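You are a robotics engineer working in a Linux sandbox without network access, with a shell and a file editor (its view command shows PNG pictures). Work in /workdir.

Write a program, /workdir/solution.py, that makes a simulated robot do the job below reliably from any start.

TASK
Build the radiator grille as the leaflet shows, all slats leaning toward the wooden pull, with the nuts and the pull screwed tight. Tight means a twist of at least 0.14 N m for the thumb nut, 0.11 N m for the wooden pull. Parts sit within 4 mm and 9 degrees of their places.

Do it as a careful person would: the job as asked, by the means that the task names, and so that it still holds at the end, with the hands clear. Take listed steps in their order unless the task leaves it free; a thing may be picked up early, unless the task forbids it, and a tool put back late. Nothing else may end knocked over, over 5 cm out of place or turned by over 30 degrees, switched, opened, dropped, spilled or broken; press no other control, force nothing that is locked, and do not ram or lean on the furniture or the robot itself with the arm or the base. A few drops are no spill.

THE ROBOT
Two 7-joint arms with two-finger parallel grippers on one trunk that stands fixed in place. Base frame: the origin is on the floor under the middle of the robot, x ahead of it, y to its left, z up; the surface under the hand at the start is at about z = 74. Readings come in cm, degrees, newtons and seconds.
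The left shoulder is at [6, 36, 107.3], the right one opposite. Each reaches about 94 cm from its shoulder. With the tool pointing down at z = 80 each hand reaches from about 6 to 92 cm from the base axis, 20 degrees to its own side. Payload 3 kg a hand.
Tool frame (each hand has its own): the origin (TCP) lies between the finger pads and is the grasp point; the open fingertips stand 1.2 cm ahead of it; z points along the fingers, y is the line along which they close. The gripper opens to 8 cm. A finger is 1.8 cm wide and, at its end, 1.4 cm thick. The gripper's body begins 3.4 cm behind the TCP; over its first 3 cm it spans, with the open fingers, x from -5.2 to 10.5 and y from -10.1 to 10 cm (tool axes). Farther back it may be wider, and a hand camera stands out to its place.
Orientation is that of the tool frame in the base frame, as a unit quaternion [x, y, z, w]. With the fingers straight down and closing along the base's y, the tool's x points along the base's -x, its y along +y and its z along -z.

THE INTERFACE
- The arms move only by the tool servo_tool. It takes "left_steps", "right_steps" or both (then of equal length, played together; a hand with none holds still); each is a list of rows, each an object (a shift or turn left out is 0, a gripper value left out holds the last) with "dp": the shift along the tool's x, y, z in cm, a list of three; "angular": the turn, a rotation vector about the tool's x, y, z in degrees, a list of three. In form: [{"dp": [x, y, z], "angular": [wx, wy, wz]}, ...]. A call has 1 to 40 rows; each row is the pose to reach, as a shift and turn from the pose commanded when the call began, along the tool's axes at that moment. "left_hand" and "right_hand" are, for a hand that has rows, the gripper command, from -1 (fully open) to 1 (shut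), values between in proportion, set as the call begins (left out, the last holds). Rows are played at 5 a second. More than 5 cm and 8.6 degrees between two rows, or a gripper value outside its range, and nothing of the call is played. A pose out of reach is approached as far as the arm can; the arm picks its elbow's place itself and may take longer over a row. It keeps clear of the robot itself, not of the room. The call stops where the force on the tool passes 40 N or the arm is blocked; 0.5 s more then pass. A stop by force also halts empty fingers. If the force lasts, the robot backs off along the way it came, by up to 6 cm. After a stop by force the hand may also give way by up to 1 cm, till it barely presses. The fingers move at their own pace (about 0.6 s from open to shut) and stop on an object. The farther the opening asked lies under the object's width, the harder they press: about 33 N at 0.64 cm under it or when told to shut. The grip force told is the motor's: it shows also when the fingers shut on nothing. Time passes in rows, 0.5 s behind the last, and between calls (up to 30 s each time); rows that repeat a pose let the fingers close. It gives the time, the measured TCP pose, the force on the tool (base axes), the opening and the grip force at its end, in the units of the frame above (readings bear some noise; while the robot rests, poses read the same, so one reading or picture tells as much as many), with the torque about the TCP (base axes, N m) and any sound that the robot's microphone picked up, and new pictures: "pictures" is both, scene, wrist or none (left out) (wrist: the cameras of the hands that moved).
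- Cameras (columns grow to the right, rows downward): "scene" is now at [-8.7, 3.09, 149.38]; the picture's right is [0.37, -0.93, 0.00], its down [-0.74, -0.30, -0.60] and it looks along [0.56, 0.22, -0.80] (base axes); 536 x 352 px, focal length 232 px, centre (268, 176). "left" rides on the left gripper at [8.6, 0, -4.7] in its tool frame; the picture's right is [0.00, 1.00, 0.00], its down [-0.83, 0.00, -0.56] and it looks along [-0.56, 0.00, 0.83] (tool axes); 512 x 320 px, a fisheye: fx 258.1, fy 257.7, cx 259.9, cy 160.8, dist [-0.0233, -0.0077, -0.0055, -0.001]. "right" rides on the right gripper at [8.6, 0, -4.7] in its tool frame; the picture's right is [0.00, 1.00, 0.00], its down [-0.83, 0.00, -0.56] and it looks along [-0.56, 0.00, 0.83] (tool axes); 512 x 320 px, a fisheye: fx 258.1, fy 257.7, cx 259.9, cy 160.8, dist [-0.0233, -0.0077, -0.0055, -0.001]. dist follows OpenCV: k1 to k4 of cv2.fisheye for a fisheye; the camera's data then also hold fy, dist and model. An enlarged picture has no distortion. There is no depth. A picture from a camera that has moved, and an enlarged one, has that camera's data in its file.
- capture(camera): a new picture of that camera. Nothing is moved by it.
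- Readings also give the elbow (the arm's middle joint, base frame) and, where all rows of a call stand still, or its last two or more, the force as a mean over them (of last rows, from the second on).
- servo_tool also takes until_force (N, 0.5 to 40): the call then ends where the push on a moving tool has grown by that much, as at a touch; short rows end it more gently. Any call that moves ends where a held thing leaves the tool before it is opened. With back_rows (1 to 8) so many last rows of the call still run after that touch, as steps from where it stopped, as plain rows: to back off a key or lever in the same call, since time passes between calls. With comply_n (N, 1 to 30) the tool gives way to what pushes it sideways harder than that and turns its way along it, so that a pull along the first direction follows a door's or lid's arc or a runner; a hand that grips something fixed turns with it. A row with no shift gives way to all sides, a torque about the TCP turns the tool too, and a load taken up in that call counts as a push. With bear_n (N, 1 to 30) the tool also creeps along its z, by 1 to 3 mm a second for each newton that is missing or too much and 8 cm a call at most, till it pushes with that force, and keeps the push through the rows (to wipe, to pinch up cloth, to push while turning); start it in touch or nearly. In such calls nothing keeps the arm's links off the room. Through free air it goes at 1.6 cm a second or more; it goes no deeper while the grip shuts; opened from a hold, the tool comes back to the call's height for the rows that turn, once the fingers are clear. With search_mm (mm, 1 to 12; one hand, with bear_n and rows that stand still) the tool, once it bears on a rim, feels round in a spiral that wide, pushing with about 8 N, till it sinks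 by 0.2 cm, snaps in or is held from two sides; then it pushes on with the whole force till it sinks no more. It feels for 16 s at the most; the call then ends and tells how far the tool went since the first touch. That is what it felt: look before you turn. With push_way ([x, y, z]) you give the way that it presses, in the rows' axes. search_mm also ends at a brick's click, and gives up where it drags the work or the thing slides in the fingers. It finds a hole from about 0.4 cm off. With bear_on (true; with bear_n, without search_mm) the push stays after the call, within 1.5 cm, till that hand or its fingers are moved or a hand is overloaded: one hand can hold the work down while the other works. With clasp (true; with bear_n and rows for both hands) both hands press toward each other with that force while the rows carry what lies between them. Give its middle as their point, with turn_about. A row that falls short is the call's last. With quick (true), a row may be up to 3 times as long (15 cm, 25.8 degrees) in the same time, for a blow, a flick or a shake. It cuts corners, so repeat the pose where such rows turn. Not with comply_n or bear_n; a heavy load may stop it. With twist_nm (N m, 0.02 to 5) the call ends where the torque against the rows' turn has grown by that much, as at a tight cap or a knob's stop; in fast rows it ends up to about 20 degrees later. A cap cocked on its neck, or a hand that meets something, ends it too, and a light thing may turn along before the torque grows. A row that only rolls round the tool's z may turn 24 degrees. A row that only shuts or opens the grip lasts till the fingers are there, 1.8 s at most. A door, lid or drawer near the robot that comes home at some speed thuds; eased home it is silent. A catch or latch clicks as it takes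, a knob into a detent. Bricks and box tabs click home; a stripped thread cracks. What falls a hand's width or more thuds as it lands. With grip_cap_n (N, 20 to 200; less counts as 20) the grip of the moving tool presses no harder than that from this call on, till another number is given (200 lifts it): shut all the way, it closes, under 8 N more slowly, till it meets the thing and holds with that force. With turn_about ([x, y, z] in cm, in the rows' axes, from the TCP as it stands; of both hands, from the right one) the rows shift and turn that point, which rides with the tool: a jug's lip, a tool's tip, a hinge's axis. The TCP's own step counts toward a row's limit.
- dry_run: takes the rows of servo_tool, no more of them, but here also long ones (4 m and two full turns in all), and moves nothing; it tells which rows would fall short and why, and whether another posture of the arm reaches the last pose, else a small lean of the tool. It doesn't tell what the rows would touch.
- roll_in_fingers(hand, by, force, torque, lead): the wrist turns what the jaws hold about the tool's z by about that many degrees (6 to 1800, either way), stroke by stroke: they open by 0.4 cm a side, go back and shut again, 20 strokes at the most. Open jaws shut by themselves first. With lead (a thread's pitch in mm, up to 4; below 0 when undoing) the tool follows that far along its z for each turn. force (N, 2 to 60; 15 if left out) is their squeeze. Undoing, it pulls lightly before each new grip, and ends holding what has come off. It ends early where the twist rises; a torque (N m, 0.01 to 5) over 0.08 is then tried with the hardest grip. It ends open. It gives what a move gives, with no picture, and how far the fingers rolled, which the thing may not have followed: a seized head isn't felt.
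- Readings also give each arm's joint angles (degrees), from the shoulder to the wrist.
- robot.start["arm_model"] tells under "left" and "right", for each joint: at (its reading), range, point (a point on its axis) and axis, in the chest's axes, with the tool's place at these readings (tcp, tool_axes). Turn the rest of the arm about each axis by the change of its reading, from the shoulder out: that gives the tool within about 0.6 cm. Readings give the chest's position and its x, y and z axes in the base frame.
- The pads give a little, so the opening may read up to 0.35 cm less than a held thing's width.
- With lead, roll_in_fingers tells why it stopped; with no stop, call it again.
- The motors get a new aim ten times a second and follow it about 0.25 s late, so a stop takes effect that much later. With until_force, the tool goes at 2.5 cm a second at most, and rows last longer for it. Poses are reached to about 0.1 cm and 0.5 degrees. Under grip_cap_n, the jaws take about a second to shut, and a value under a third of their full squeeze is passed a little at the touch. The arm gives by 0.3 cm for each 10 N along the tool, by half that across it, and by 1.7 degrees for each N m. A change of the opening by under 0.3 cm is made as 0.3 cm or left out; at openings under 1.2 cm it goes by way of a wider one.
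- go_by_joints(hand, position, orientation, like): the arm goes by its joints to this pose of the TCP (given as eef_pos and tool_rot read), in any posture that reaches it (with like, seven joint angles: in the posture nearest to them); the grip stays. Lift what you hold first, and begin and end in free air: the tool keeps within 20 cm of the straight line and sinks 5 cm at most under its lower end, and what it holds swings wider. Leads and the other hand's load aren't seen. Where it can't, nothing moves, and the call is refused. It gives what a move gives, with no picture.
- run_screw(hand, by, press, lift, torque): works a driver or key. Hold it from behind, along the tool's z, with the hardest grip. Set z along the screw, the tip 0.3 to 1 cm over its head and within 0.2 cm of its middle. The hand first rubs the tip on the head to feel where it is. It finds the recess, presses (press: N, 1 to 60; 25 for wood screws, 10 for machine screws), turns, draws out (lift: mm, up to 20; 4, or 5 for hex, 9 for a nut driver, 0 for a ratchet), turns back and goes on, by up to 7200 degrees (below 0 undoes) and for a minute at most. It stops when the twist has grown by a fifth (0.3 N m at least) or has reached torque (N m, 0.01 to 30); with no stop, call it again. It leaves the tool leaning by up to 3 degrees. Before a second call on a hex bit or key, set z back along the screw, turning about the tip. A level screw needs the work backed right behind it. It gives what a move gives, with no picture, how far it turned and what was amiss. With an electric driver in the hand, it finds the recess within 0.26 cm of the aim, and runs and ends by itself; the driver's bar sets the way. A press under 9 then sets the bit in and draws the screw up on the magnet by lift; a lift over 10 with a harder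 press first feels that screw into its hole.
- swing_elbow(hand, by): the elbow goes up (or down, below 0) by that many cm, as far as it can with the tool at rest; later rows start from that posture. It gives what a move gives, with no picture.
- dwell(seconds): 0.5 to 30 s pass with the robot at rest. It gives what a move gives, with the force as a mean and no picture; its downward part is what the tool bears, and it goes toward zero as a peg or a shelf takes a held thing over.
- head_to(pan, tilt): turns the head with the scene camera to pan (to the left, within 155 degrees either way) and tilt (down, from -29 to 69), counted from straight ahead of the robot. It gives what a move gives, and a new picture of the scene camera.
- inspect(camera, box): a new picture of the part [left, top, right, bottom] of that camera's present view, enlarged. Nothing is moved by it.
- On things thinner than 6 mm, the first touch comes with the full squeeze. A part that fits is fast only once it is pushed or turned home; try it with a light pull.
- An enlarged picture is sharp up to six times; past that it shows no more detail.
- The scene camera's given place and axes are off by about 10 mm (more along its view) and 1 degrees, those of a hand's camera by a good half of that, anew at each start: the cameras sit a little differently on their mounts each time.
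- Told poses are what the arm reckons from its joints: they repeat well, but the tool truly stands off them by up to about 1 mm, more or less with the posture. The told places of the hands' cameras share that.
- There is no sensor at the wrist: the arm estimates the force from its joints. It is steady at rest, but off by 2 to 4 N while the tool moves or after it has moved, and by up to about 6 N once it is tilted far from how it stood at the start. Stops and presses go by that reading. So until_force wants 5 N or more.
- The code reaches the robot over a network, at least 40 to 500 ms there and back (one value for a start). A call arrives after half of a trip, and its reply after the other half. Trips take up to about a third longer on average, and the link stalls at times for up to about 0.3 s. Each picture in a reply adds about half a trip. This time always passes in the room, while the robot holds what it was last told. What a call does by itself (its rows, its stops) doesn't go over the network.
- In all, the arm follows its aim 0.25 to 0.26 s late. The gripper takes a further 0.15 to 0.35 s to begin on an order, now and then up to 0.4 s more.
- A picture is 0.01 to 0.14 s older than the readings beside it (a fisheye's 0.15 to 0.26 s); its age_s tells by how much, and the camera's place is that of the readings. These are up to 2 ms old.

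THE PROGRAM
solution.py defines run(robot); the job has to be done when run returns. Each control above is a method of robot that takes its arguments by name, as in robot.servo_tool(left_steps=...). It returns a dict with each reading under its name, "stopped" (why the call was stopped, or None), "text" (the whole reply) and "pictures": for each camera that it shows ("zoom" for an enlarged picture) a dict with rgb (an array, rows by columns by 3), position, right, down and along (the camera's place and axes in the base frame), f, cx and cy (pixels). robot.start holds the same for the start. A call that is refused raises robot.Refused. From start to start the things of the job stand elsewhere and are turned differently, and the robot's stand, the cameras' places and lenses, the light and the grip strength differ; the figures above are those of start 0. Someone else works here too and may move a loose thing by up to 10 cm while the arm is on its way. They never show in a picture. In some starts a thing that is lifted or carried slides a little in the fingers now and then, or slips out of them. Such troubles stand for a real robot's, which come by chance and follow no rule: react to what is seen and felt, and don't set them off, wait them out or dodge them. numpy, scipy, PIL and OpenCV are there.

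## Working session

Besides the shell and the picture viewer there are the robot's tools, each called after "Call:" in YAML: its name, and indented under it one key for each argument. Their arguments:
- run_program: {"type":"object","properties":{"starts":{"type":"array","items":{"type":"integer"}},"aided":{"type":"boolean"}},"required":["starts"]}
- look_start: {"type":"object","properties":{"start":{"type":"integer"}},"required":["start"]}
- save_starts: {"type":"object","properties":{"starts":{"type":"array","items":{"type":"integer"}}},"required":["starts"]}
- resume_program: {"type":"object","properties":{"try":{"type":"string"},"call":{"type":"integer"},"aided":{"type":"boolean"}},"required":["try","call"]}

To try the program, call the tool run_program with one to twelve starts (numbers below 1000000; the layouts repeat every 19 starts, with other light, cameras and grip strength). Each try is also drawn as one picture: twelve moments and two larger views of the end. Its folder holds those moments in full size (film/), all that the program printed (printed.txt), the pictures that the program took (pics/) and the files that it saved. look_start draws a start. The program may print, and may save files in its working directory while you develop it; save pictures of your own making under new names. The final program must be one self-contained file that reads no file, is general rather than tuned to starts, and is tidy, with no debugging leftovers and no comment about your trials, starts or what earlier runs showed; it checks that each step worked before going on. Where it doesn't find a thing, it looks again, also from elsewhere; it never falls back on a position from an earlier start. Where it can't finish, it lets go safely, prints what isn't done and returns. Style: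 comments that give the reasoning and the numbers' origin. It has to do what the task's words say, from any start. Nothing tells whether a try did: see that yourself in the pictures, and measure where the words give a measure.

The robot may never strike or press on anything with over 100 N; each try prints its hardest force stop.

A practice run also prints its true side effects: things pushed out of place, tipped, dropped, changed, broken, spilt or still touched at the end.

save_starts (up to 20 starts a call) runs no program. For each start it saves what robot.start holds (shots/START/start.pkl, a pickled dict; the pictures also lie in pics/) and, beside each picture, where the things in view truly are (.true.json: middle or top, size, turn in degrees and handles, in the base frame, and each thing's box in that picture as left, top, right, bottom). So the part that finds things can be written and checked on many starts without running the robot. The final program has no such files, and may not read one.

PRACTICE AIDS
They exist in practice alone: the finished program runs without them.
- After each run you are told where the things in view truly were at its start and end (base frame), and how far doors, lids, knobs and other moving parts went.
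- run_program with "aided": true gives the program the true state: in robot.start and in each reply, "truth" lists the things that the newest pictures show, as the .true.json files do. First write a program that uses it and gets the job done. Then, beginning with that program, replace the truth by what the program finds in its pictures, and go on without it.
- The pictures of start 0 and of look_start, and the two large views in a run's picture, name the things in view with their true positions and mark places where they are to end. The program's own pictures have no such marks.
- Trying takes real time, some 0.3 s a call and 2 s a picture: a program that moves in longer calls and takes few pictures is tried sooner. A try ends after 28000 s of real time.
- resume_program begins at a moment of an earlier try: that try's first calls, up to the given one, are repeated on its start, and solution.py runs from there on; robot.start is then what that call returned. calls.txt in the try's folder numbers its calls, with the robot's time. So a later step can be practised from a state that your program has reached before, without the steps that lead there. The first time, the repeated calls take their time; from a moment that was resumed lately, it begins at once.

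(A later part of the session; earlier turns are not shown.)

Call:
run_program:
  starts: [41,42,44,45,49,50,51,52,53,54,55,56]

```text
start 41: the program ran to its end; ended at 428 s after 288 calls; force stops 0; side effects: none; picture: runs/027_start41/film.png
truly, at the start (base frame, cm): grille frame middle [55.3, 12.2, 77.1], turned -91.0 degrees; slotted rail middle [34.4, 10.4, 75.5], turned -91.0 degrees; cover strip middle [50.5, -12.1, 75.6], turned -2.0 degrees; slotted rail middle [42.2, 15.4, 75.5], turned -90.0 degrees; cover strip middle [50.3, -17.5, 75.6], turned -2.0 degrees; louvre slat middle [34.6, 42.7, 75.8], turned 8.0 degrees; louvre slat middle [37.5, 43.2, 75.8], turned 8.0 degrees; louvre slat middle [40.5, 43.6, 75.8], turned 8.0 degrees; louvre slat middle [43.5, 44.0, 75.8], turned 8.0 degrees; louvre slat middle [46.4, 44.4, 75.8], turned 8.0 degrees; louvre slat middle [49.4, 44.9, 75.8], turned 8.0 degrees; louvre slat middle [52.4, 45.3, 75.8], turned 8.0 degrees; louvre slat middle [55.4, 45.7, 75.8], turned 8.0 degrees; louvre slat middle [58.3, 46.2, 75.8], turned 8.0 degrees; louvre slat middle [61.3, 46.6, 75.8], turned 8.0 degrees; louvre slat middle [64.3, 47.0, 75.8], turned 8.0 degrees
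truly, at the end (base frame, cm): grille frame middle [55.3, 12.3, 77.1], turned -91.0 degrees; slotted rail middle [62.7, 12.2, 76.9], turned -91.0 degrees; cover strip middle [55.0, -8.7, 74.4], turned -3.0 degrees; slotted rail middle [48.0, 12.4, 76.9], turned -91.0 degrees; cover strip middle [50.3, -17.5, 75.6], turned -2.0 degrees; louvre slat middle [34.7, 42.7, 75.8], turned 8.0 degrees; louvre slat middle [37.6, 43.1, 75.8], turned 8.0 degrees; louvre slat middle [40.6, 43.6, 75.8], turned 8.0 degrees; louvre slat middle [43.6, 44.0, 75.8], turned 8.0 degrees; louvre slat middle [48.6, 41.2, 75.7], turned 98.0 degrees; louvre slat middle [49.7, 44.9, 75.8], turned 8.0 degrees; louvre slat middle [52.5, 45.3, 75.8], turned 8.0 degrees; louvre slat middle [55.4, 45.7, 75.8], turned 8.0 degrees; louvre slat middle [58.4, 46.2, 75.8], turned 8.0 degrees; louvre slat middle [62.7, 45.1, 75.7], turned 72.0 degrees; louvre slat middle [54.9, 28.5, 75.7], turned -91.0 degrees

start 42: the program ran to its end; ended at 453 s after 266 calls; force stops 0; side effects: rg rail1 on the floor; picture: runs/027_start42/film.png
truly, at the start (base frame, cm): grille frame middle [62.0, 16.0, 77.1], turned -90.0 degrees; slotted rail middle [36.4, 20.8, 75.5], turned -90.0 degrees; cover strip middle [58.2, -8.4, 75.6], turned -1.0 degrees; slotted rail middle [43.9, 14.3, 75.5], turned -91.0 degrees; cover strip middle [58.1, -13.8, 75.6], turned -1.0 degrees; louvre slat middle [36.8, 49.5, 75.8], turned 1.0 degrees; louvre slat middle [39.8, 49.5, 75.8], turned 1.0 degrees; louvre slat middle [42.8, 49.6, 75.8], turned 1.0 degrees; louvre slat middle [45.8, 49.6, 75.8], turned 1.0 degrees; louvre slat middle [48.8, 49.7, 75.8], turned 1.0 degrees; louvre slat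 middle [51.8, 49.7, 75.8], turned 1.0 degrees; louvre slat middle [54.8, 49.8, 75.8], turned 1.0 degrees; louvre slat middle [57.8, 49.8, 75.8], turned 1.0 degrees; louvre slat middle [60.8, 49.9, 75.8], turned 1.0 degrees; louvre slat middle [63.8, 49.9, 75.8], turned 1.0 degrees; louvre slat middle [66.8, 50.0, 75.8], turned 1.0 degrees
truly, at the end (base frame, cm): grille frame middle [62.0, 16.0, 77.1], turned -90.0 degrees; cover strip middle [77.4, 10.9, 77.2], turned -48.0 degrees; slotted rail middle [44.2, 14.4, 75.5], turned -91.0 degrees; cover strip middle [57.7, -12.4, 75.6], turned 0.0 degrees; louvre slat middle [36.3, 48.7, 75.7], turned -132.0 degrees; louvre slat middle [40.0, 49.5, 75.8], turned 1.0 degrees; louvre slat middle [62.8, 30.7, 75.7], turned 90.0 degrees; louvre slat middle [46.0, 49.6, 75.8], turned 1.0 degrees; louvre slat middle [49.0, 49.7, 75.8], turned 1.0 degrees; louvre slat middle [52.0, 49.7, 75.8], turned 1.0 degrees; louvre slat middle [55.0, 49.8, 75.8], turned 1.0 degrees; louvre slat middle [58.0, 49.8, 75.8], turned 1.0 degrees; louvre slat middle [61.0, 49.9, 75.8], turned 1.0 degrees; louvre slat middle [64.0, 49.9, 75.8], turned 1.0 degrees; louvre slat middle [67.0, 50.0, 75.8], turned 1.0 degrees; thumb nut middle [48.4, -19.4, 74.6], turned 151.0 degrees
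drop nut the fingers met something on the way down to the nut

start 44: the program ran to its end; ended at 477 s after 288 calls; force stops 0; side effects: none; picture: runs/027_start44/film.png
truly, at the start (base frame, cm): grille frame middle [62.9, 15.1, 77.1], turned -94.0 degrees; slotted rail middle [43.7, 19.3, 75.5], turned -91.0 degrees; cover strip middle [59.5, -7.8, 75.6], turned 0.0 degrees; slotted rail middle [48.7, 13.4, 75.5], turned -91.0 degrees; cover strip middle [59.5, -13.2, 75.6], turned 0.0 degrees; louvre slat middle [52.9, 53.1, 75.8], turned -11.0 degrees; louvre slat middle [55.8, 52.5, 75.8], turned -11.0 degrees; louvre slat middle [58.8, 51.9, 75.8], turned -11.0 degrees; louvre slat middle [61.7, 51.4, 75.8], turned -11.0 degrees; louvre slat middle [64.6, 50.8, 75.8], turned -11.0 degrees; louvre slat middle [67.6, 50.2, 75.8], turned -11.0 degrees; louvre slat middle [70.5, 49.6, 75.8], turned -11.0 degrees; louvre slat middle [73.5, 49.0, 75.8], turned -11.0 degrees; louvre slat middle [76.4, 48.4, 75.8], turned -11.0 degrees; louvre slat middle [79.4, 47.8, 75.8], turned -11.0 degrees; louvre slat middle [82.3, 47.2, 75.8], turned -11.0 degrees
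truly, at the end (base frame, cm): grille frame middle [62.9, 15.1, 77.1], turned -94.0 degrees; slotted rail middle [55.4, 15.6, 76.9], turned -94.0 degrees; cover strip middle [59.5, -7.8, 75.6], turned 0.0 degrees; slotted rail middle [70.3, 14.6, 76.9], turned -94.0 degrees; cover strip middle [49.8, 10.7, 77.7], turned -10.0 degrees; louvre slat middle [62.2, 31.6, 75.7], turned -170.0 degrees; louvre slat middle [55.9, 52.5, 75.8], turned -11.0 degrees; louvre slat middle [58.8, 51.9, 75.8], turned -11.0 degrees; louvre slat middle [61.8, 51.3, 75.8], turned -11.0 degrees; louvre slat middle [67.8, 30.0, 75.7], turned -116.0 degrees; louvre slat middle [67.7, 50.2, 75.8], turned -11.0 degrees; louvre slat middle [69.2, 49.6, 75.7], turned -32.0 degrees; louvre slat middle [73.6, 49.2, 75.8], turned -11.0 degrees; louvre slat middle [76.5, 48.4, 75.8], turned -11.0 degrees; louvre slat middle [79.4, 47.8, 75.8], turned -11.0 degrees; louvre slat middle [82.3, 47.2, 75.8], turned -11.0 degrees

start 45: the program ran to its end; ended at 553 s after 318 calls; force stops 0; side effects: none; picture: runs/027_start45/film.png
truly, at the start (base frame, cm): grille frame middle [48.5, 21.2, 77.1], turned -94.0 degrees; slotted rail middle [27.4, 23.8, 75.5], turned -86.0 degrees; cover strip middle [45.0, -2.2, 75.6], turned -4.0 degrees; slotted rail middle [33.4, 20.4, 75.5], turned -88.0 degrees; cover strip middle [44.7, -7.6, 75.6], turned -4.0 degrees; louvre slat middle [34.0, 55.2, 75.8], turned 4.0 degrees; louvre slat middle [37.0, 55.4, 75.8], turned 4.0 degrees; louvre slat middle [40.0, 55.6, 75.8], turned 4.0 degrees; louvre slat middle [43.0, 55.8, 75.8], turned 4.0 degrees; louvre slat middle [46.0, 56.1, 75.8], turned 4.0 degrees; louvre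 slat middle [49.0, 56.3, 75.8], turned 4.0 degrees; louvre slat middle [52.0, 56.5, 75.8], turned 4.0 degrees; louvre slat middle [54.9, 56.8, 75.8], turned 4.0 degrees; louvre slat middle [57.9, 57.0, 75.8], turned 4.0 degrees; louvre slat middle [60.9, 57.2, 75.8], turned 4.0 degrees; louvre slat middle [63.9, 57.4, 75.8], turned 4.0 degrees
truly, at the end (base frame, cm): grille frame middle [48.5, 21.2, 77.1], turned -94.0 degrees; slotted rail middle [56.0, 20.7, 76.9], turned -94.0 degrees; cover strip middle [44.9, -4.2, 75.6], turned -11.0 degrees; slotted rail middle [41.2, 21.7, 76.9], turned -94.0 degrees; cover strip middle [44.6, -8.1, 75.6], turned -7.0 degrees; louvre slat middle [34.0, 55.2, 75.8], turned 4.0 degrees; louvre slat middle [37.0, 55.4, 75.8], turned 4.0 degrees; louvre slat middle [40.0, 55.6, 75.8], turned 4.0 degrees; louvre slat middle [43.0, 55.8, 75.8], turned 4.0 degrees; louvre slat middle [46.0, 56.1, 75.8], turned 4.0 degrees; louvre slat middle [49.0, 29.0, 77.1], turned 86.0 degrees; louvre slat middle [49.2, 31.6, 77.1], turned 86.0 degrees; louvre slat middle [49.4, 34.2, 77.1], turned 86.0 degrees; louvre slat middle [58.0, 57.0, 75.8], turned 4.0 degrees; louvre slat middle [60.9, 57.2, 75.8], turned 4.0 degrees; louvre slat middle [63.9, 57.4, 75.8], turned 4.0 degrees
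fit slat the slat doesn't sit in its place
fit slat the slat stays 0.4 cm short of its place
fit slat the slat doesn't sit in its place
drop strip the fingers met something on the way down to the strip

start 49: the program ran to its end; ended at 447 s after 270 calls; force stops 0; side effects: none; picture: runs/027_start49/film.png
truly, at the start (base frame, cm): grille frame middle [54.6, 11.4, 77.1], turned -84.0 degrees; slotted rail middle [32.9, 9.4, 75.5], turned -94.0 degrees; cover strip middle [52.9, -16.4, 75.6], turned 7.0 degrees; slotted rail middle [38.3, 10.2, 75.5], turned -91.0 degrees; cover strip middle [53.5, -21.7, 75.6], turned 7.0 degrees; louvre slat middle [43.3, 40.9, 75.8], turned 12.0 degrees; louvre slat middle [46.2, 41.6, 75.8], turned 12.0 degrees; louvre slat middle [49.1, 42.2, 75.8], turned 12.0 degrees; louvre slat middle [52.1, 42.8, 75.8], turned 12.0 degrees; louvre slat middle [55.0, 43.4, 75.8], turned 12.0 degrees; louvre slat middle [58.0, 44.0, 75.8], turned 12.0 degrees; louvre slat middle [60.9, 44.6, 75.8], turned 12.0 degrees; louvre slat middle [63.8, 45.2, 75.8], turned 12.0 degrees; louvre slat middle [66.8, 45.9, 75.8], turned 12.0 degrees; louvre slat middle [69.7, 46.5, 75.8], turned 12.0 degrees; louvre slat middle [72.6, 47.1, 75.8], turned 12.0 degrees
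truly, at the end (base frame, cm): grille frame middle [54.6, 11.4, 77.1], turned -84.0 degrees; slotted rail middle [62.0, 12.2, 76.9], turned -84.0 degrees; cover strip middle [53.6, -16.5, 75.6], turned 6.0 degrees; slotted rail middle [47.3, 10.6, 76.9], turned -84.0 degrees; cover strip middle [53.5, -21.7, 75.6], turned 7.0 degrees; louvre slat middle [43.4, 41.0, 75.8], turned 12.0 degrees; louvre slat middle [45.3, 39.2, 75.7], turned -75.0 degrees; louvre slat middle [54.2, 25.6, 75.7], turned 111.0 degrees; louvre slat middle [52.3, 37.0, 75.7], turned 59.0 degrees; louvre slat middle [55.1, 43.4, 75.8], turned 12.0 degrees; louvre slat middle [58.0, 44.0, 75.8], turned 12.0 degrees; louvre slat middle [60.9, 44.6, 75.8], turned 12.0 degrees; louvre slat middle [63.9, 45.3, 75.8], turned 12.0 degrees; louvre slat middle [66.8, 45.9, 75.8], turned 12.0 degrees; louvre slat middle [69.8, 46.5, 75.8], turned 12.0 degrees; louvre slat middle [72.7, 47.1, 75.8], turned 12.0 degrees
drop strip stopped in row 5 (left hand): the held thing left the tool; the commanded pose is now the measured one

start 50: the program ran to its end; ended at 371 s after 254 calls; force stops 0; side effects: none; picture: runs/027_start50/film.png
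truly, at the start (base frame, cm): grille frame middle [50.3, 17.4, 77.1], turned -91.0 degrees; slotted rail middle [27.4, 14.3, 75.5], turned -90.0 degrees; cover strip middle [44.3, -7.8, 75.6], turned 5.0 degrees; slotted rail middle [34.4, 18.6, 75.5], turned -95.0 degrees; cover strip middle [44.8, -13.2, 75.6], turned 5.0 degrees; louvre slat middle [37.6, 49.4, 75.8], turned -4.0 degrees; louvre slat middle [40.6, 49.2, 75.8], turned -4.0 degrees; louvre slat middle [43.6, 49.0, 75.8], turned -4.0 degrees; louvre slat middle [46.6, 48.8, 75.8], turned -4.0 degrees; louvre slat middle [49.6, 48.6, 75.8], turned -4.0 degrees; louvre slat middle [52.6, 48.3, 75.8], turned -4.0 degrees; louvre slat middle [55.6, 48.1, 75.8], turned -4.0 degrees; louvre slat middle [58.5, 47.9, 75.8], turned -4.0 degrees; louvre slat middle [61.5, 47.7, 75.8], turned -4.0 degrees; louvre slat middle [64.5, 47.5, 75.8], turned -4.0 degrees; louvre slat middle [67.5, 47.3, 75.8], turned -4.0 degrees
truly, at the end (base frame, cm): grille frame middle [50.3, 17.4, 77.1], turned -91.0 degrees; slotted rail middle [25.0, 14.3, 75.1], turned -89.0 degrees; cover strip middle [44.3, -7.8, 75.6], turned 5.0 degrees; slotted rail middle [35.8, 18.4, 75.5], turned -95.0 degrees; cover strip middle [44.5, -13.4, 75.6], turned 7.0 degrees; louvre slat middle [37.6, 49.4, 75.8], turned -4.0 degrees; louvre slat middle [39.7, 49.0, 75.7], turned -15.0 degrees; louvre slat middle [43.5, 49.0, 75.8], turned -4.0 degrees; louvre slat middle [46.5, 48.8, 75.8], turned -4.0 degrees; louvre slat middle [49.5, 48.6, 75.8], turned -4.0 degrees; louvre slat middle [52.5, 48.3, 75.8], turned -4.0 degrees; louvre slat middle [54.6, 45.5, 76.6], turned -4.0 degrees; louvre slat middle [58.5, 47.9, 75.8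], turned -4.0 degrees; louvre slat middle [61.5, 47.7, 75.8], turned -4.0 degrees; louvre slat middle [64.5, 47.5, 75.8], turned -4.0 degrees; louvre slat middle [67.5, 47.3, 75.8], turned -4.0 degrees
drop strip the fingers met something on the way down to the strip
drop strip the fingers met something on the way down to the strip

start 51: the program ran to its end; ended at 368 s after 265 calls; force stops 0; side effects: none; picture: runs/027_start51/film.png
truly, at the start (base frame, cm): grille frame middle [62.5, 17.8, 77.1], turned 90.0 degrees; slotted rail middle [44.3, 23.0, 75.5], turned -88.0 degrees; cover strip middle [59.5, -7.8, 75.6], turned 0.0 degrees; slotted rail middle [49.0, 15.0, 75.5], turned -90.0 degrees; cover strip middle [59.5, -13.2, 75.6], turned 0.0 degrees; louvre slat middle [50.1, 47.5, 75.8], turned 8.0 degrees; louvre slat middle [53.1, 47.9, 75.8], turned 8.0 degrees; louvre slat middle [56.1, 48.3, 75.8], turned 8.0 degrees; louvre slat middle [59.0, 48.7, 75.8], turned 8.0 degrees; louvre slat middle [62.0, 49.1, 75.8], turned 8.0 degrees; louvre slat middle [65.0, 49.5, 75.8], turned 8.0 degrees; louvre slat middle [67.9, 49.9, 75.8], turned 8.0 degrees; louvre slat middle [70.9, 50.3, 75.8], turned 8.0 degrees; louvre slat middle [73.9, 50.7, 75.8], turned 8.0 degrees; louvre slat middle [76.9, 51.1, 75.8], turned 8.0 degrees; louvre slat middle [79.8, 51.5, 75.8], turned 8.0 degrees
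truly, at the end (base frame, cm): grille frame middle [62.5, 17.8, 77.1], turned 90.0 degrees; slotted rail middle [57.3, 22.1, 77.4], turned -71.0 degrees; cover strip middle [59.5, -7.8, 75.6], turned 1.0 degrees; slotted rail middle [49.3, 15.0, 75.5], turned -91.0 degrees; cover strip middle [59.5, -13.0, 75.6], turned 2.0 degrees; louvre slat middle [50.1, 47.5, 75.8], turned 8.0 degrees; louvre slat middle [53.1, 47.9, 75.8], turned 8.0 degrees; louvre slat middle [56.1, 48.3, 75.8], turned 8.0 degrees; louvre slat middle [59.0, 48.7, 75.8], turned 8.0 degrees; louvre slat middle [62.0, 49.1, 75.8], turned 8.0 degrees; louvre slat middle [65.0, 49.5, 75.8], turned 8.0 degrees; louvre slat middle [63.8, 14.5, 74.3], turned -69.0 degrees; louvre slat middle [70.9, 50.3, 75.8], turned 8.0 degrees; louvre slat middle [75.4, 50.5, 75.7], turned 95.0 degrees; louvre slat middle [76.9, 51.1, 75.8], turned 8.0 degrees; louvre slat middle [79.8, 51.5, 75.8], turned 8.0 degrees
drop strip the fingers met something on the way down to the strip

start 52: the program ran to its end; ended at 516 s after 282 calls; force stops 0; side effects: none; picture: runs/027_start52/film.png
truly, at the start (base frame, cm): grille frame middle [63.7, 19.3, 77.1], turned -93.0 degrees; slotted rail middle [42.7, 21.6, 75.5], turned -92.0 degrees; cover strip middle [66.7, -4.4, 75.6], turned 1.0 degrees; slotted rail middle [47.9, 21.3, 75.5], turned -87.0 degrees; cover strip middle [66.8, -9.8, 75.6], turned 1.0 degrees; louvre slat middle [41.3, 51.6, 75.8], turned 0.0 degrees; louvre slat middle [44.3, 51.7, 75.8], turned 0.0 degrees; louvre slat middle [47.3, 51.7, 75.8], turned 0.0 degrees; louvre slat middle [50.3, 51.7, 75.8], turned 0.0 degrees; louvre slat middle [53.3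, 51.7, 75.8], turned 0.0 degrees; louvre slat middle [56.3, 51.7, 75.8], turned 0.0 degrees; louvre slat middle [59.3, 51.7, 75.8], turned 0.0 degrees; louvre slat middle [62.3, 51.7, 75.8], turned 0.0 degrees; louvre slat middle [65.3, 51.7, 75.8], turned 0.0 degrees; louvre slat middle [68.3, 51.7, 75.8], turned 0.0 degrees; louvre slat middle [71.3, 51.7, 75.8], turned 0.0 degrees
truly, at the end (base frame, cm): grille frame middle [63.7, 19.3, 77.1], turned -93.0 degrees; slotted rail middle [56.4, 19.7, 76.9], turned -93.0 degrees; cover strip middle [66.3, -2.3, 75.6], turned -7.0 degrees; slotted rail middle [71.1, 19.0, 76.9], turned -93.0 degrees; cover strip middle [66.8, -9.8, 75.6], turned 1.0 degrees; louvre slat middle [41.1, 51.6, 75.8], turned 0.0 degrees; louvre slat middle [44.1, 51.6, 75.8], turned 0.0 degrees; louvre slat middle [47.1, 51.6, 75.8], turned 0.0 degrees; louvre slat middle [50.1, 51.7, 75.8], turned 0.0 degrees; louvre slat middle [53.2, 51.6, 75.8], turned 0.0 degrees; louvre slat middle [65.0, 36.9, 75.7], turned -93.0 degrees; louvre slat middle [59.1, 51.5, 75.8], turned 0.0 degrees; louvre slat middle [62.1, 32.2, 75.4], turned -93.0 degrees; louvre slat middle [65.1, 51.7, 75.8], turned 1.0 degrees; louvre slat middle [68.1, 51.7, 75.8], turned 0.0 degrees; louvre slat middle [71.1, 51.7, 75.8], turned 0.0 degrees

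start 53: the program ran to its end; ended at 441 s after 263 calls; force stops 0; side effects: none; picture: runs/027_start53/film.png
truly, at the start (base frame, cm): grille frame middle [57.7, 24.4, 77.1], turned -88.0 degrees; slotted rail middle [39.4, 24.1, 75.5], turned -92.0 degrees; cover strip middle [54.5, 2.2, 75.6], turned 0.0 degrees; slotted rail middle [44.0, 25.0, 75.5], turned -90.0 degrees; cover strip middle [54.5, -3.2, 75.6], turned 0.0 degrees; louvre slat middle [38.3, 54.9, 75.8], turned 14.0 degrees; louvre slat middle [41.2, 55.6, 75.8], turned 14.0 degrees; louvre slat middle [44.1, 56.4, 75.8], turned 14.0 degrees; louvre slat middle [47.0, 57.1, 75.8], turned 14.0 degrees; louvre slat middle [49.9, 57.8, 75.8], turned 14.0 degrees; louvre slat middle [52.8, 58.6, 75.8], turned 14.0 degrees; louvre slat middle [55.7, 59.3, 75.8], turned 14.0 degrees; louvre slat middle [58.6, 60.0, 75.8], turned 14.0 degrees; louvre slat middle [61.5, 60.8, 75.8], turned 14.0 degrees; louvre slat middle [64.5, 61.5, 75.8], turned 14.0 degrees; louvre slat middle [67.4, 62.2, 75.8], turned 14.0 degrees
truly, at the end (base frame, cm): grille frame middle [57.7, 24.4, 77.1], turned -88.0 degrees; slotted rail middle [39.1, 24.1, 75.5], turned -94.0 degrees; cover strip middle [54.5, 2.2, 75.6], turned 0.0 degrees; slotted rail middle [45.0, 24.6, 75.1], turned -86.0 degrees; cover strip middle [53.9, -1.4, 75.6], turned 1.0 degrees; louvre slat middle [38.2, 54.9, 75.8], turned 14.0 degrees; louvre slat middle [41.1, 55.6, 75.8], turned 14.0 degrees; louvre slat middle [44.1, 56.4, 75.8], turned 14.0 degrees; louvre slat middle [47.0, 57.1, 75.8], turned 14.0 degrees; louvre slat middle [50.9, 58.2, 75.7], turned 16.0 degrees; louvre slat middle [52.9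, 58.6, 75.8], turned 14.0 degrees; louvre slat middle [57.5, 58.3, 75.7], turned 105.0 degrees; louvre slat middle [58.7, 60.0, 75.8], turned 14.0 degrees; louvre slat middle [61.5, 60.8, 75.8], turned 14.0 degrees; louvre slat middle [64.4, 61.5, 75.8], turned 14.0 degrees; louvre slat middle [67.3, 62.2, 75.8], turned 14.0 degrees
drop strip the fingers met something on the way down to the strip

start 54: the program ran to its end; ended at 456 s after 267 calls; force stops 0; side effects: none; picture: runs/027_start54/film.png
truly, at the start (base frame, cm): grille frame middle [58.5, 15.4, 77.1], turned -97.0 degrees; slotted rail middle [32.6, 25.4, 75.5], turned -96.0 degrees; cover strip middle [51.1, -8.0, 75.6], turned 0.0 degrees; slotted rail middle [39.4, 13.3, 75.5], turned -92.0 degrees; cover strip middle [51.1, -13.4, 75.6], turned 0.0 degrees; louvre slat middle [39.5, 46.0, 75.8], turned 9.0 degrees; louvre slat middle [42.5, 46.5, 75.8], turned 9.0 degrees; louvre slat middle [45.5, 47.0, 75.8], turned 9.0 degrees; louvre slat middle [48.4, 47.5, 75.8], turned 9.0 degrees; louvre slat middle [51.4, 48.0, 75.8], turned 9.0 degrees; louvre slat middle [54.3, 48.4, 75.8], turned 9.0 degrees; louvre slat middle [57.3, 48.9, 75.8], turned 9.0 degrees; louvre slat middle [60.3, 49.4, 75.8], turned 9.0 degrees; louvre slat middle [63.2, 49.9, 75.8], turned 9.0 degrees; louvre slat middle [66.2, 50.4, 75.8], turned 9.0 degrees; louvre slat middle [69.1, 50.9, 75.8], turned 9.0 degrees
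truly, at the end (base frame, cm): grille frame middle [58.5, 15.4, 77.1], turned -97.0 degrees; slotted rail middle [34.6, 24.5, 75.5], turned -95.0 degrees; cover strip middle [57.9, 16.7, 78.1], turned -30.0 degrees; slotted rail middle [39.7, 13.4, 75.5], turned -89.0 degrees; cover strip middle [51.3, -13.5, 75.6], turned 0.0 degrees; louvre slat middle [39.5, 46.0, 75.8], turned 9.0 degrees; louvre slat middle [42.5, 46.5, 75.8], turned 9.0 degrees; louvre slat middle [45.5, 47.0, 75.8], turned 9.0 degrees; louvre slat middle [48.4, 47.5, 75.8], turned 9.0 degrees; louvre slat middle [51.4, 48.0, 75.8], turned 9.0 degrees; louvre slat middle [54.4, 48.4, 75.8], turned 9.0 degrees; louvre slat middle [57.3, 48.9, 75.8], turned 9.0 degrees; louvre slat middle [60.1, 49.4, 75.8], turned 9.0 degrees; louvre slat middle [65.0, 48.8, 75.7], turned -176.0 degrees; louvre slat middle [60.0, 35.3, 75.5], turned 83.0 degrees; louvre slat middle [69.2, 50.9, 75.8], turned 9.0 degrees
drop strip stopped in row 5 (right hand): the held thing left the tool; the commanded pose is now the measured one

start 55: the program ran to its end; ended at 673 s after 399 calls; force stops 0; side effects: none; picture: runs/027_start55/film.png
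truly, at the start (base frame, cm): grille frame middle [61.8, 24.6, 77.1], turned -90.0 degrees; slotted rail middle [41.9, 29.1, 75.5], turned -95.0 degrees; cover strip middle [60.5, -1.1, 75.6], turned -1.0 degrees; slotted rail middle [47.6, 25.6, 75.5], turned -91.0 degrees; cover strip middle [60.4, -6.5, 75.6], turned -1.0 degrees; louvre slat middle [41.1, 57.7, 75.8], turned -7.0 degrees; louvre slat middle [44.0, 57.3, 75.8], turned -7.0 degrees; louvre slat middle [47.0, 56.9, 75.8], turned -7.0 degrees; louvre slat middle [50.0, 56.6, 75.8], turned -7.0 degrees; louvre slat middle [53.0, 56.2, 75.8], turned -7.0 degrees; louvre slat middle [56.0, 55.8, 75.8], turned -7.0 degrees; louvre slat middle [58.9, 55.5, 75.8], turned -7.0 degrees; louvre slat middle [61.9, 55.1, 75.8], turned -7.0 degrees; louvre slat middle [64.9, 54.7, 75.8], turned -7.0 degrees; louvre slat middle [67.9, 54.4, 75.8], turned -7.0 degrees; louvre slat middle [70.8, 54.0, 75.8], turned -7.0 degrees
truly, at the end (base frame, cm): grille frame middle [61.8, 24.6, 77.1], turned -90.0 degrees; slotted rail middle [54.4, 24.7, 76.9], turned -90.0 degrees; cover strip middle [60.5, -1.1, 75.6], turned -1.0 degrees; slotted rail middle [69.3, 24.6, 76.9], turned -90.0 degrees; cover strip middle [60.4, 20.4, 78.8], turned 9.0 degrees; louvre slat middle [41.1, 57.7, 75.8], turned -7.0 degrees; louvre slat middle [42.7, 57.0, 75.7], turned -101.0 degrees; louvre slat middle [47.2, 56.9, 75.8], turned -7.0 degrees; louvre slat middle [50.1, 56.6, 75.8], turned -7.0 degrees; louvre slat middle [38.9, 0.2, 75.2], turned 0.0 degrees; louvre slat middle [56.1, 55.8, 75.8], turned -7.0 degrees; louvre slat middle [58.3, 31.4, 76.7], turned -90.0 degrees; louvre slat middle [61.9, 37.7, 77.1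], turned 90.0 degrees; louvre slat middle [65.0, 54.7, 75.8], turned -7.0 degrees; louvre slat middle [68.0, 54.4, 75.8], turned -7.0 degrees; louvre slat middle [71.0, 54.0, 75.8], turned -7.0 degrees
fit slat the slat doesn't sit in its place
fit slat the slat stays 0.4 cm short of its place
fit slat the slat doesn't sit in its place
fit slat the slat stays 0.3 cm short of its place

start 56: the program ran to its end; ended at 362 s after 262 calls; force stops 0; side effects: none; picture: runs/027_start56/film.png
truly, at the start (base frame, cm): grille frame middle [58.2, 15.5, 77.1], turned -89.0 degrees; slotted rail middle [36.4, 23.7, 75.5], turned -85.0 degrees; cover strip middle [57.8, -8.2, 75.6], turned 1.0 degrees; slotted rail middle [44.4, 17.7, 75.5], turned -92.0 degrees; cover strip middle [57.9, -13.6, 75.6], turned 1.0 degrees; louvre slat middle [44.7, 48.6, 75.8], turned -5.0 degrees; louvre slat middle [47.7, 48.3, 75.8], turned -5.0 degrees; louvre slat middle [50.6, 48.1, 75.8], turned -5.0 degrees; louvre slat middle [53.6, 47.8, 75.8], turned -5.0 degrees; louvre slat middle [56.6, 47.6, 75.8], turned -5.0 degrees; louvre slat middle [59.6, 47.3, 75.8], turned -5.0 degrees; louvre slat middle [62.6, 47.1, 75.8], turned -5.0 degrees; louvre slat middle [65.6, 46.8, 75.8], turned -5.0 degrees; louvre slat middle [68.6, 46.6, 75.8], turned -5.0 degrees; louvre slat middle [71.6, 46.3, 75.8], turned -5.0 degrees; louvre slat middle [74.6, 46.1, 75.8], turned -5.0 degrees
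truly, at the end (base frame, cm): grille frame middle [58.2, 15.5, 77.1], turned -89.0 degrees; slotted rail middle [53.2, 16.2, 77.9], turned -71.0 degrees; cover strip middle [57.8, -8.1, 75.6], turned 1.0 degrees; slotted rail middle [39.8, 17.9, 75.1], turned -93.0 degrees; cover strip middle [57.7, -11.0, 75.6], turned 3.0 degrees; louvre slat middle [45.5, 47.5, 76.6], turned -4.0 degrees; louvre slat middle [47.7, 48.3, 75.8], turned -5.0 degrees; louvre slat middle [50.6, 48.1, 75.8], turned -5.0 degrees; louvre slat middle [53.6, 47.8, 75.8], turned -5.0 degrees; louvre slat middle [56.6, 47.6, 75.8], turned -5.0 degrees; louvre slat middle [59.6, 47.3, 75.8], turned -5.0 degrees; louvre slat middle [62.6, 47.1, 75.8], turned -5.0 degrees; louvre slat middle [65.6, 46.8, 75.8], turned -5.0 degrees; louvre slat middle [67.2, 44.8, 76.6], turned -5.0 degrees; louvre slat middle [71.6, 46.3, 75.8], turned -5.0 degrees; louvre slat middle [74.6, 46.1, 75.8], turned -5.0 degrees
drop strip the fingers met something on the way down to the strip
```

```bash
cd /workdir/dev; wc -l src/*.py; cat src/00_head.py src/10_geometry.py src/15_parts.py
```

```text
    16 src/00_head.py
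   197 src/10_geometry.py
   153 src/15_parts.py
   239 src/20_vision.py
   193 src/25_find.py
    85 src/30_arm.py
   312 src/35_body.py
   226 src/40_bench.py
   263 src/50_skills.py
   264 src/60_fitter.py
    20 src/90_debug.py
  1968 total
from contextlib import suppress
from functools import cached_property, partial
from itertools import islice, product

import cv2
import numpy as np
from scipy.ndimage import uniform_filter1d
from scipy.optimize import least_squares, linear_sum_assignment
from scipy.spatial import ConvexHull
from scipy.spatial.transform import Rotation

import pickle  #DBG
np.set_printoptions(precision=2, suppress=True, linewidth=170)  #DBG
def log(*a):  #DBG
    for name in ("log.txt", "trace.txt"):  #DBG
        with open(name, "a") as f: print(*[round(float(x), 2) if isinstance(x, (float, np.floating)) else x for x in a], file=f)  #DBG
# ----------------------------------------------------------------------------------------------
# Poses
# ----------------------------------------------------------------------------------------------

X, Y, Z = np.eye(3)
DOWN = np.diag([-1.0, 1.0, -1.0])  # the tool pointing down and closing along the base's y


def turn(axis, degrees):
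    """The rotation matrix for a turn about a unit axis."""
    return Rotation.from_rotvec(np.radians(degrees) * np.asarray(axis, float)).as_matrix()


def unit(v):
    return v / np.maximum(np.linalg.norm(v, axis=-1, keepdims=True), 1e-12)


def wrap(degrees, period=360.0):
    return (degrees + period / 2) % period - period / 2


def heading(v):
    return np.degrees(np.arctan2(v[1], v[0]))


def least(choices):
    """Of tuples that begin with a cost, the cheapest."""
    return min(choices, key=lambda choice: choice[0])


class Pose:
    """A rigid placement: rotation matrix R and position p. a @ b is b given in a's axes."""

    def __init__(self, p=(0, 0, 0), R=np.eye(3)):
        self.p, self.R = np.array(p, float), np.array(R, float)

    def __matmul__(self, other):
        return Pose(self.at(other.p), self.R @ other.R)

    def inverse(self):
        return Pose(-self.R.T @ self.p, self.R.T)

    def at(self, points):
        """Points given in this pose's axes, in the parent's axes."""
        return np.asarray(points, float) @ self.R.T + self.p

    def local(self, points):
        return (np.asarray(points, float) - self.p) @ self.R

    def shifted(self, by):
        """Shifted along the parent's axes."""
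        return Pose(self.p + by, self.R)

    def stepped(self, step):
        """Shifted by step[:3] and turned by the rotation vector step[3:] (radians), in its own axes."""
        return self @ Pose(step[:3], Rotation.from_rotvec(step[3:]).as_matrix())

    def moved(self, x=0.0, y=0.0, z=0.0):
        """Shifted along its own axes."""
        return self @ Pose((x, y, z))

    def turned(self, axis, degrees):
        """Turned about one of its own axes."""
        return self @ Pose(R=turn(axis, degrees))

    def step_to(self, other):
        return np.r_[self.local(other.p), Rotation.from_matrix(self.R.T @ other.R).as_rotvec()]

    def apart(self, other):
        """Distance (cm) and angle (degrees) between two poses."""
        step = self.step_to(other)
        return np.linalg.norm(step[:3]), np.degrees(np.linalg.norm(step[3:]))

    @property
    def yaw(self):
        return heading(self.R[:, 0])


def flat(x, y, z, yaw=0.0):
    return Pose((x, y, z), turn(Z, yaw))


# ----------------------------------------------------------------------------------------------
# Shapes: what a camera can see of a part (its edges) and what the part hides (convex solids)
# ----------------------------------------------------------------------------------------------

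class Shape:
    def __init__(self):
        self.points = np.zeros((0, 3))     # samples along the edges
        self.tangents = np.zeros((0, 3))
        self.faces = np.zeros((0, 2, 3))   # on a round surface: the normals on both sides, else zeros
        self.solids = []                   # each as rows (normal, offset) of its bounding planes
        self.corners = []                  # the corners of each solid

    @cached_property
    def bounds(self):
        corners = np.vstack(self.corners)
        return corners.min(0), corners.max(0)

    @cached_property
    def spine(self):
        """Points along the middle line of its longest way."""
        low, high = self.bounds
        longest = np.diag(high - low)[(high - low).argmax()]
        return (low + high) / 2 + np.outer(np.linspace(-0.45, 0.45, 9), longest)

    def _add(self, points, tangents, faces=0.0):
        self.points = np.vstack([self.points, points])
        self.tangents = np.vstack([self.tangents, np.broadcast_to(tangents, points.shape)])
        self.faces = np.vstack([self.faces, np.broadcast_to(faces, (len(points), 2, 3))])

    def line(self, a, b, spacing=0.5, faces=0.0):
        a, b = np.array(a, float), np.array(b, float)
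        count = max(1, round(np.linalg.norm(b - a) / spacing))
        self._add(a + np.outer((np.arange(count) + 0.5) / count, b - a), unit(b - a), faces)

    def outline(self, corners, spacing=0.5):
        for a, b in zip(corners, [*corners[1:], corners[0]]):
            self.line(a, b, spacing)

    def circle(self, centre, radius, count=20):
        angles = np.arange(count) * 2 * np.pi / count
        out = np.c_[np.cos(angles), np.sin(angles), np.zeros(count)]
        self._add(np.asarray(centre) + radius * out, np.cross(Z, out))

    def solid(self, corners):
        self.corners.append(np.array(corners, float))
        self.solids.append(np.unique(ConvexHull(corners).equations.round(6), axis=0))

    def block(self, xs, ys, zs):
        self.solid([(x, y, z) for x in xs for y in ys for z in zs])

    def lathe(self, foot, profile, spacing=0.25, sides=32):
        """A round solid on an upright axis; profile lists (radius, height). Its contour depends on the view."""
        angles = np.arange(sides) * 2 * np.pi / sides
        out = np.c_[np.cos(angles), np.sin(angles), np.zeros(sides)]
        rings = [np.asarray(foot) + radius * out + height * Z for radius, height in profile]
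        for low, high in zip(rings, rings[1:]):
            normals = unit(np.cross(np.roll(low, -1, 0) - low, high - low))
            for k in range(sides):
                self.line(low[k], high[k], spacing, normals[[k - 1, k]])
            self.solid(np.vstack([low[::2], high[::2]]))


class Thing:
    """A shape at a pose in the base frame."""

    def __init__(self, name, shape, pose):
        self.name, self.shape, self.pose = name, shape, pose

    def distance(self, points):
        """About how far points are from a thing of one solid, erring on the near side; inside it, minus the depth."""
        planes, = self.shape.solids
        beyond = self.pose.local(points) @ planes[:, :3].T + planes[:, 3]
        return np.linalg.norm(beyond.clip(0), axis=-1) + beyond.max(-1).clip(None, 0)

    def hides(self, points, eye):
        """Which of the points lie behind (or inside) this thing, seen from the eye."""
        points, eye = self.pose.local(points), self.pose.local(eye)
        hidden, rays = np.zeros(len(points), bool), unit(points - eye)
        for planes, corners in zip(self.shape.solids, self.shape.corners):
            towards = unit(corners - eye)  # rays outside the cone round the solid's corners can be passed over
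            middle = unit(towards.sum(0))
            cone = (towards @ middle).min()
            near = (rays @ middle >= (cone if cone > 0 else -1)) & ~hidden
            if not near.any():
                continue
            # The solid is shrunk by 0.2 mm so that it doesn't hide its own front edges.
            out_at_point = points[near] @ planes[:, :3].T + planes[:, 3] + 0.02
            rise = eye @ planes[:, :3].T + planes[:, 3] + 0.02 - out_at_point
            cut = -out_at_point / np.where(np.abs(rise) < 1e-9, 1e-9, rise)
            enter = np.where(rise <= -1e-9, cut, 0).max(1).clip(0)
            leave = np.where(rise > -1e-9, cut, 1).min(1).clip(None, 1)
            hidden[near] = enter < leave
        return hidden


class Balls:
    """Spheres that stand for a part of the robot."""

    def __init__(self, centres, radii):
        self.centres, self.radii = np.array(centres, float), np.array(radii, float)

    def hides(self, points, eye):
        rays, towards = points - eye, self.centres - eye
        along = (rays @ towards.T / (rays ** 2).sum(1)[:, None]).clip(0, 1)
        return (np.linalg.norm(along[..., None] * rays[:, None] - towards, axis=2) < self.radii).any(1)

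    def gaps(self, centres, radii):
        """The distance from each of the given spheres to the nearest of these."""
        return (np.linalg.norm(centres[..., None, :] - self.centres, axis=-1) - self.radii).min(-1) - radii


def box_distance(points, low, high):
    """Distance from points to a box along the axes; inside it, minus the depth."""
    beyond = np.maximum(low - points, points - high)
    return np.linalg.norm(beyond.clip(0), axis=-1) + beyond.max(-1).clip(None, 0)
# ----------------------------------------------------------------------------------------------
# The kit, in cm, as measured in enlarged pictures. Each part's origin is the middle of its
# underside, with x along its length. The frame's +x points to the pull, a rail's the way it leans.
# ----------------------------------------------------------------------------------------------

TABLE = 74.0                      # the work surface, from the robot's description
STUD_X, STUD_Y, STUD_TOP = 16.2, 7.4, 6.2
PULL_STUD_X, PULL_STUD_TOP = 16.7, 2.55
FRAME_BED = 1.4                   # the face that the rails lie on
BAR_HALF_LENGTH, BAR_HALF_WIDTH, BAR_HOLE = 17.5, 1.1, 0.4
RAIL_HEIGHT, STRIP_HEIGHT = 3.0, 0.8
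STRIP_REST = 1.2                  # the strips wait on a stand this high
SLOTS, SLOT_PITCH, LEAN = 11, 2.6, 30.0
SLAT_HALF_LENGTH, SLAT_HALF_THICKNESS, SLAT_HEIGHT = 8.5, 0.3, 2.4
SLAT_REST = 0.6                   # the slats wait on edge in a rack, this far above the table
NUT_RADIUS, NUT_HEIGHT = 1.1, 1.2
PULL_PROFILE = [(1.1, 0), (1.1, 1.3), (0.81, 2.05), (0.81, 2.87), (1.4, 3.3), (1.4, 4.4), (1.13, 4.66)]
PULL_HEIGHT = 4.66
PULL_SLOPE = 5.2                  # degrees; lying down, the pull rests on the rims of its foot and its head
THREAD_MM = 1.0
LEAFLET_LEAN = 25.0


def slot_middle(k, height):
    """Where the middle line of slot k (0 is farthest from the pull) is at a height above the rail's underside."""
    return (k - SLOTS // 2) * SLOT_PITCH + (height - 1.8) * np.tan(np.radians(LEAN))


def frame_shape():
    shape = Shape()
    # The boards' edges are rounded, so their contours show a little inside the true corners.
    length, low, bed = 18.48, 0.08, FRAME_BED - 0.02
    for z in (low, bed):
        shape.outline([(14.73, 5.52, z), (-14.73, 5.52, z), (-14.73, -5.52, z), (14.73, -5.52, z)], 0.6)
    shape.outline([(length, 10, low), (-length, 10, low), (-length, -10, low), (length, -10, low)], 0.6)
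    lip = [(8.67, bed), (8.67, 2.68), (8.99, 2.99), (10, 2.99), (10, low)]
    for side in (-1, 1):
        shape.block((-length, length), (side * 5.52, side * 10), (low, bed))
        shape.block((side * 14.73, side * length), (-10, 10), (low, bed))
        shape.solid([(x, side * y, z) for x in (-length, length) for y, z in lip])
        shape.line((side * length, -8.67, bed), (side * length, 8.67, bed), 0.4)
        for y, z in (lip[0], lip[1], lip[3]):
            shape.line((-length, side * y, z), (length, side * y, z), 0.6)
        for end in (-1, 1):
            for (y0, z0), (y1, z1) in zip(lip, lip[1:]):
                shape.line((end * length, side * y0, z0), (end * length, side * y1, z1), 0.4)
            shape.lathe((end * STUD_X, side * STUD_Y, 0), [(0.29, 3.0), (0.29, STUD_TOP - 0.1)], 0.4, 16)
    shape.lathe((PULL_STUD_X, 0, 0), [(0.29, FRAME_BED + 0.1), (0.29, PULL_STUD_TOP - 0.1)], 0.3, 16)
    return shape


def bar_holes(shape, height):
    for end in (-1, 1):
        shape.circle((end * STUD_X, 0, height), BAR_HOLE)


def rail_shape():
    shape = Shape()
    length, width, top, floor, half = BAR_HALF_LENGTH, BAR_HALF_WIDTH, RAIL_HEIGHT, 0.6, 0.41
    profile, teeth = [(-length, 0), (-length, top)], []
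    wall = [(-length, floor), (-length, top)]
    for k in range(SLOTS):
        over = [(slot_middle(k, 2.8) - half, top), (slot_middle(k, 2.8) - half, 2.8),
                (slot_middle(k, floor) - half, floor)]
        teeth.append(wall + over)
        wall = [(slot_middle(k, floor) + half, floor), (slot_middle(k, 2.77) + half, 2.77),
                (slot_middle(k, 2.77) + half + 0.29, top)]
        profile += over + wall
    profile += [(length, top), (length, 0)]
    for tooth in [*teeth, wall + [(length, top), (length, floor)]]:
        shape.solid([(x, y, z) for x, z in tooth for y in (-width, width)])
    shape.block((-length, length), (-width, width), (0, floor))
    for y in (-width, width):
        shape.outline([(x, y, z) for x, z in profile], 0.6)
    for x, z in profile:
        if z in (0, top):
            shape.line((x, -width, z), (x, width, z), 0.45)
    bar_holes(shape, top)
    return shape


def strip_shape():
    shape = Shape()
    length, width = BAR_HALF_LENGTH, BAR_HALF_WIDTH - 0.01
    shape.block((-length, length), (-width, width), (0, STRIP_HEIGHT))
    for z in (0, STRIP_HEIGHT):
        for side in (-1, 1):
            shape.line((-length, side * width, z), (length, side * width, z), 0.6)
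            shape.line((side * length, -width, z), (side * length, width, z), 0.25)
    bar_holes(shape, STRIP_HEIGHT)
    return shape


def slat_shape():
    shape = Shape()
    length, half, top, bevel = SLAT_HALF_LENGTH, SLAT_HALF_THICKNESS, SLAT_HEIGHT, 0.1
    section = [(half, bevel), (half, top - bevel), (half - bevel, top), (bevel - half, top),
               (-half, top - bevel), (-half, bevel), (bevel - half, 0), (half - bevel, 0)]
    shape.solid([(x, y, z) for x in (-length, length) for y, z in section])
    for side in (-1, 1):
        for z in (bevel, top - bevel):
            shape.line((-length, side * half, z), (length, side * half, z), 0.5)
        for z in (0, top):
            shape.line((side * length, bevel - half, z), (side * length, half - bevel, z), 0.07)
        for y in (-half, half):
            shape.line((side * length, y, bevel), (side * length, y, top - bevel), 0.3)
    return shape


def nut_shape():
    shape = Shape()
    shape.lathe((0, 0, 0), [(NUT_RADIUS, 0.1), (NUT_RADIUS, NUT_HEIGHT - 0.1)], 0.15)
    shape.lathe((0, 0, 0), [(1.0, NUT_HEIGHT - 0.11), (1.0, NUT_HEIGHT)], 1.0)
    shape.circle((0, 0, NUT_HEIGHT), 0.3, 24)
    for z in (0.1, NUT_HEIGHT - 0.1):
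        shape.circle((0, 0, z), NUT_RADIUS, 40)
    return shape


def pull_shape():
    shape = Shape()
    shape.lathe((0, 0, 0), PULL_PROFILE, 0.15)
    for radius, z in (PULL_PROFILE[0], *PULL_PROFILE[4:]):
        shape.circle((0, 0, z), radius, 32)
    shape.circle((0, 0, 0), 0.3, 10)
    return shape


def leaflet_shape():
    """An A3 sheet that stands as a tent with a second one; its origin is the middle of its foot, x points behind it."""
    shape = Shape()
    apex = np.radians(2 * LEAFLET_LEAN)
    section = [(0, 0), (0, 29.7), (29.7 * np.sin(apex), 29.7 * (1 - np.cos(apex)))]
    shape.solid([(x, y, z) for x, z in section for y in (-21, 21)])
    shape.outline([(0, -21, 0), (0, 21, 0), (0, 21, 29.7), (0, -21, 29.7)], 1.0)
    return shape


def holder_shape(half_length, half_width, height):
    shape = Shape()
    shape.block((-half_length, half_length), (-half_width, half_width), (0, height))
    return shape


SHAPES = {"frame": frame_shape(), "rail": rail_shape(), "strip": strip_shape(), "slat": slat_shape(),
          "nut": nut_shape(), "pull": pull_shape(), "leaflet": leaflet_shape(),
          "stand": holder_shape(10.8, 4.3, STRIP_REST), "rack": holder_shape(5.3, 16.8, SLAT_REST)}


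def part(name, pose):
    return Thing(name, SHAPES[name], pose)
```

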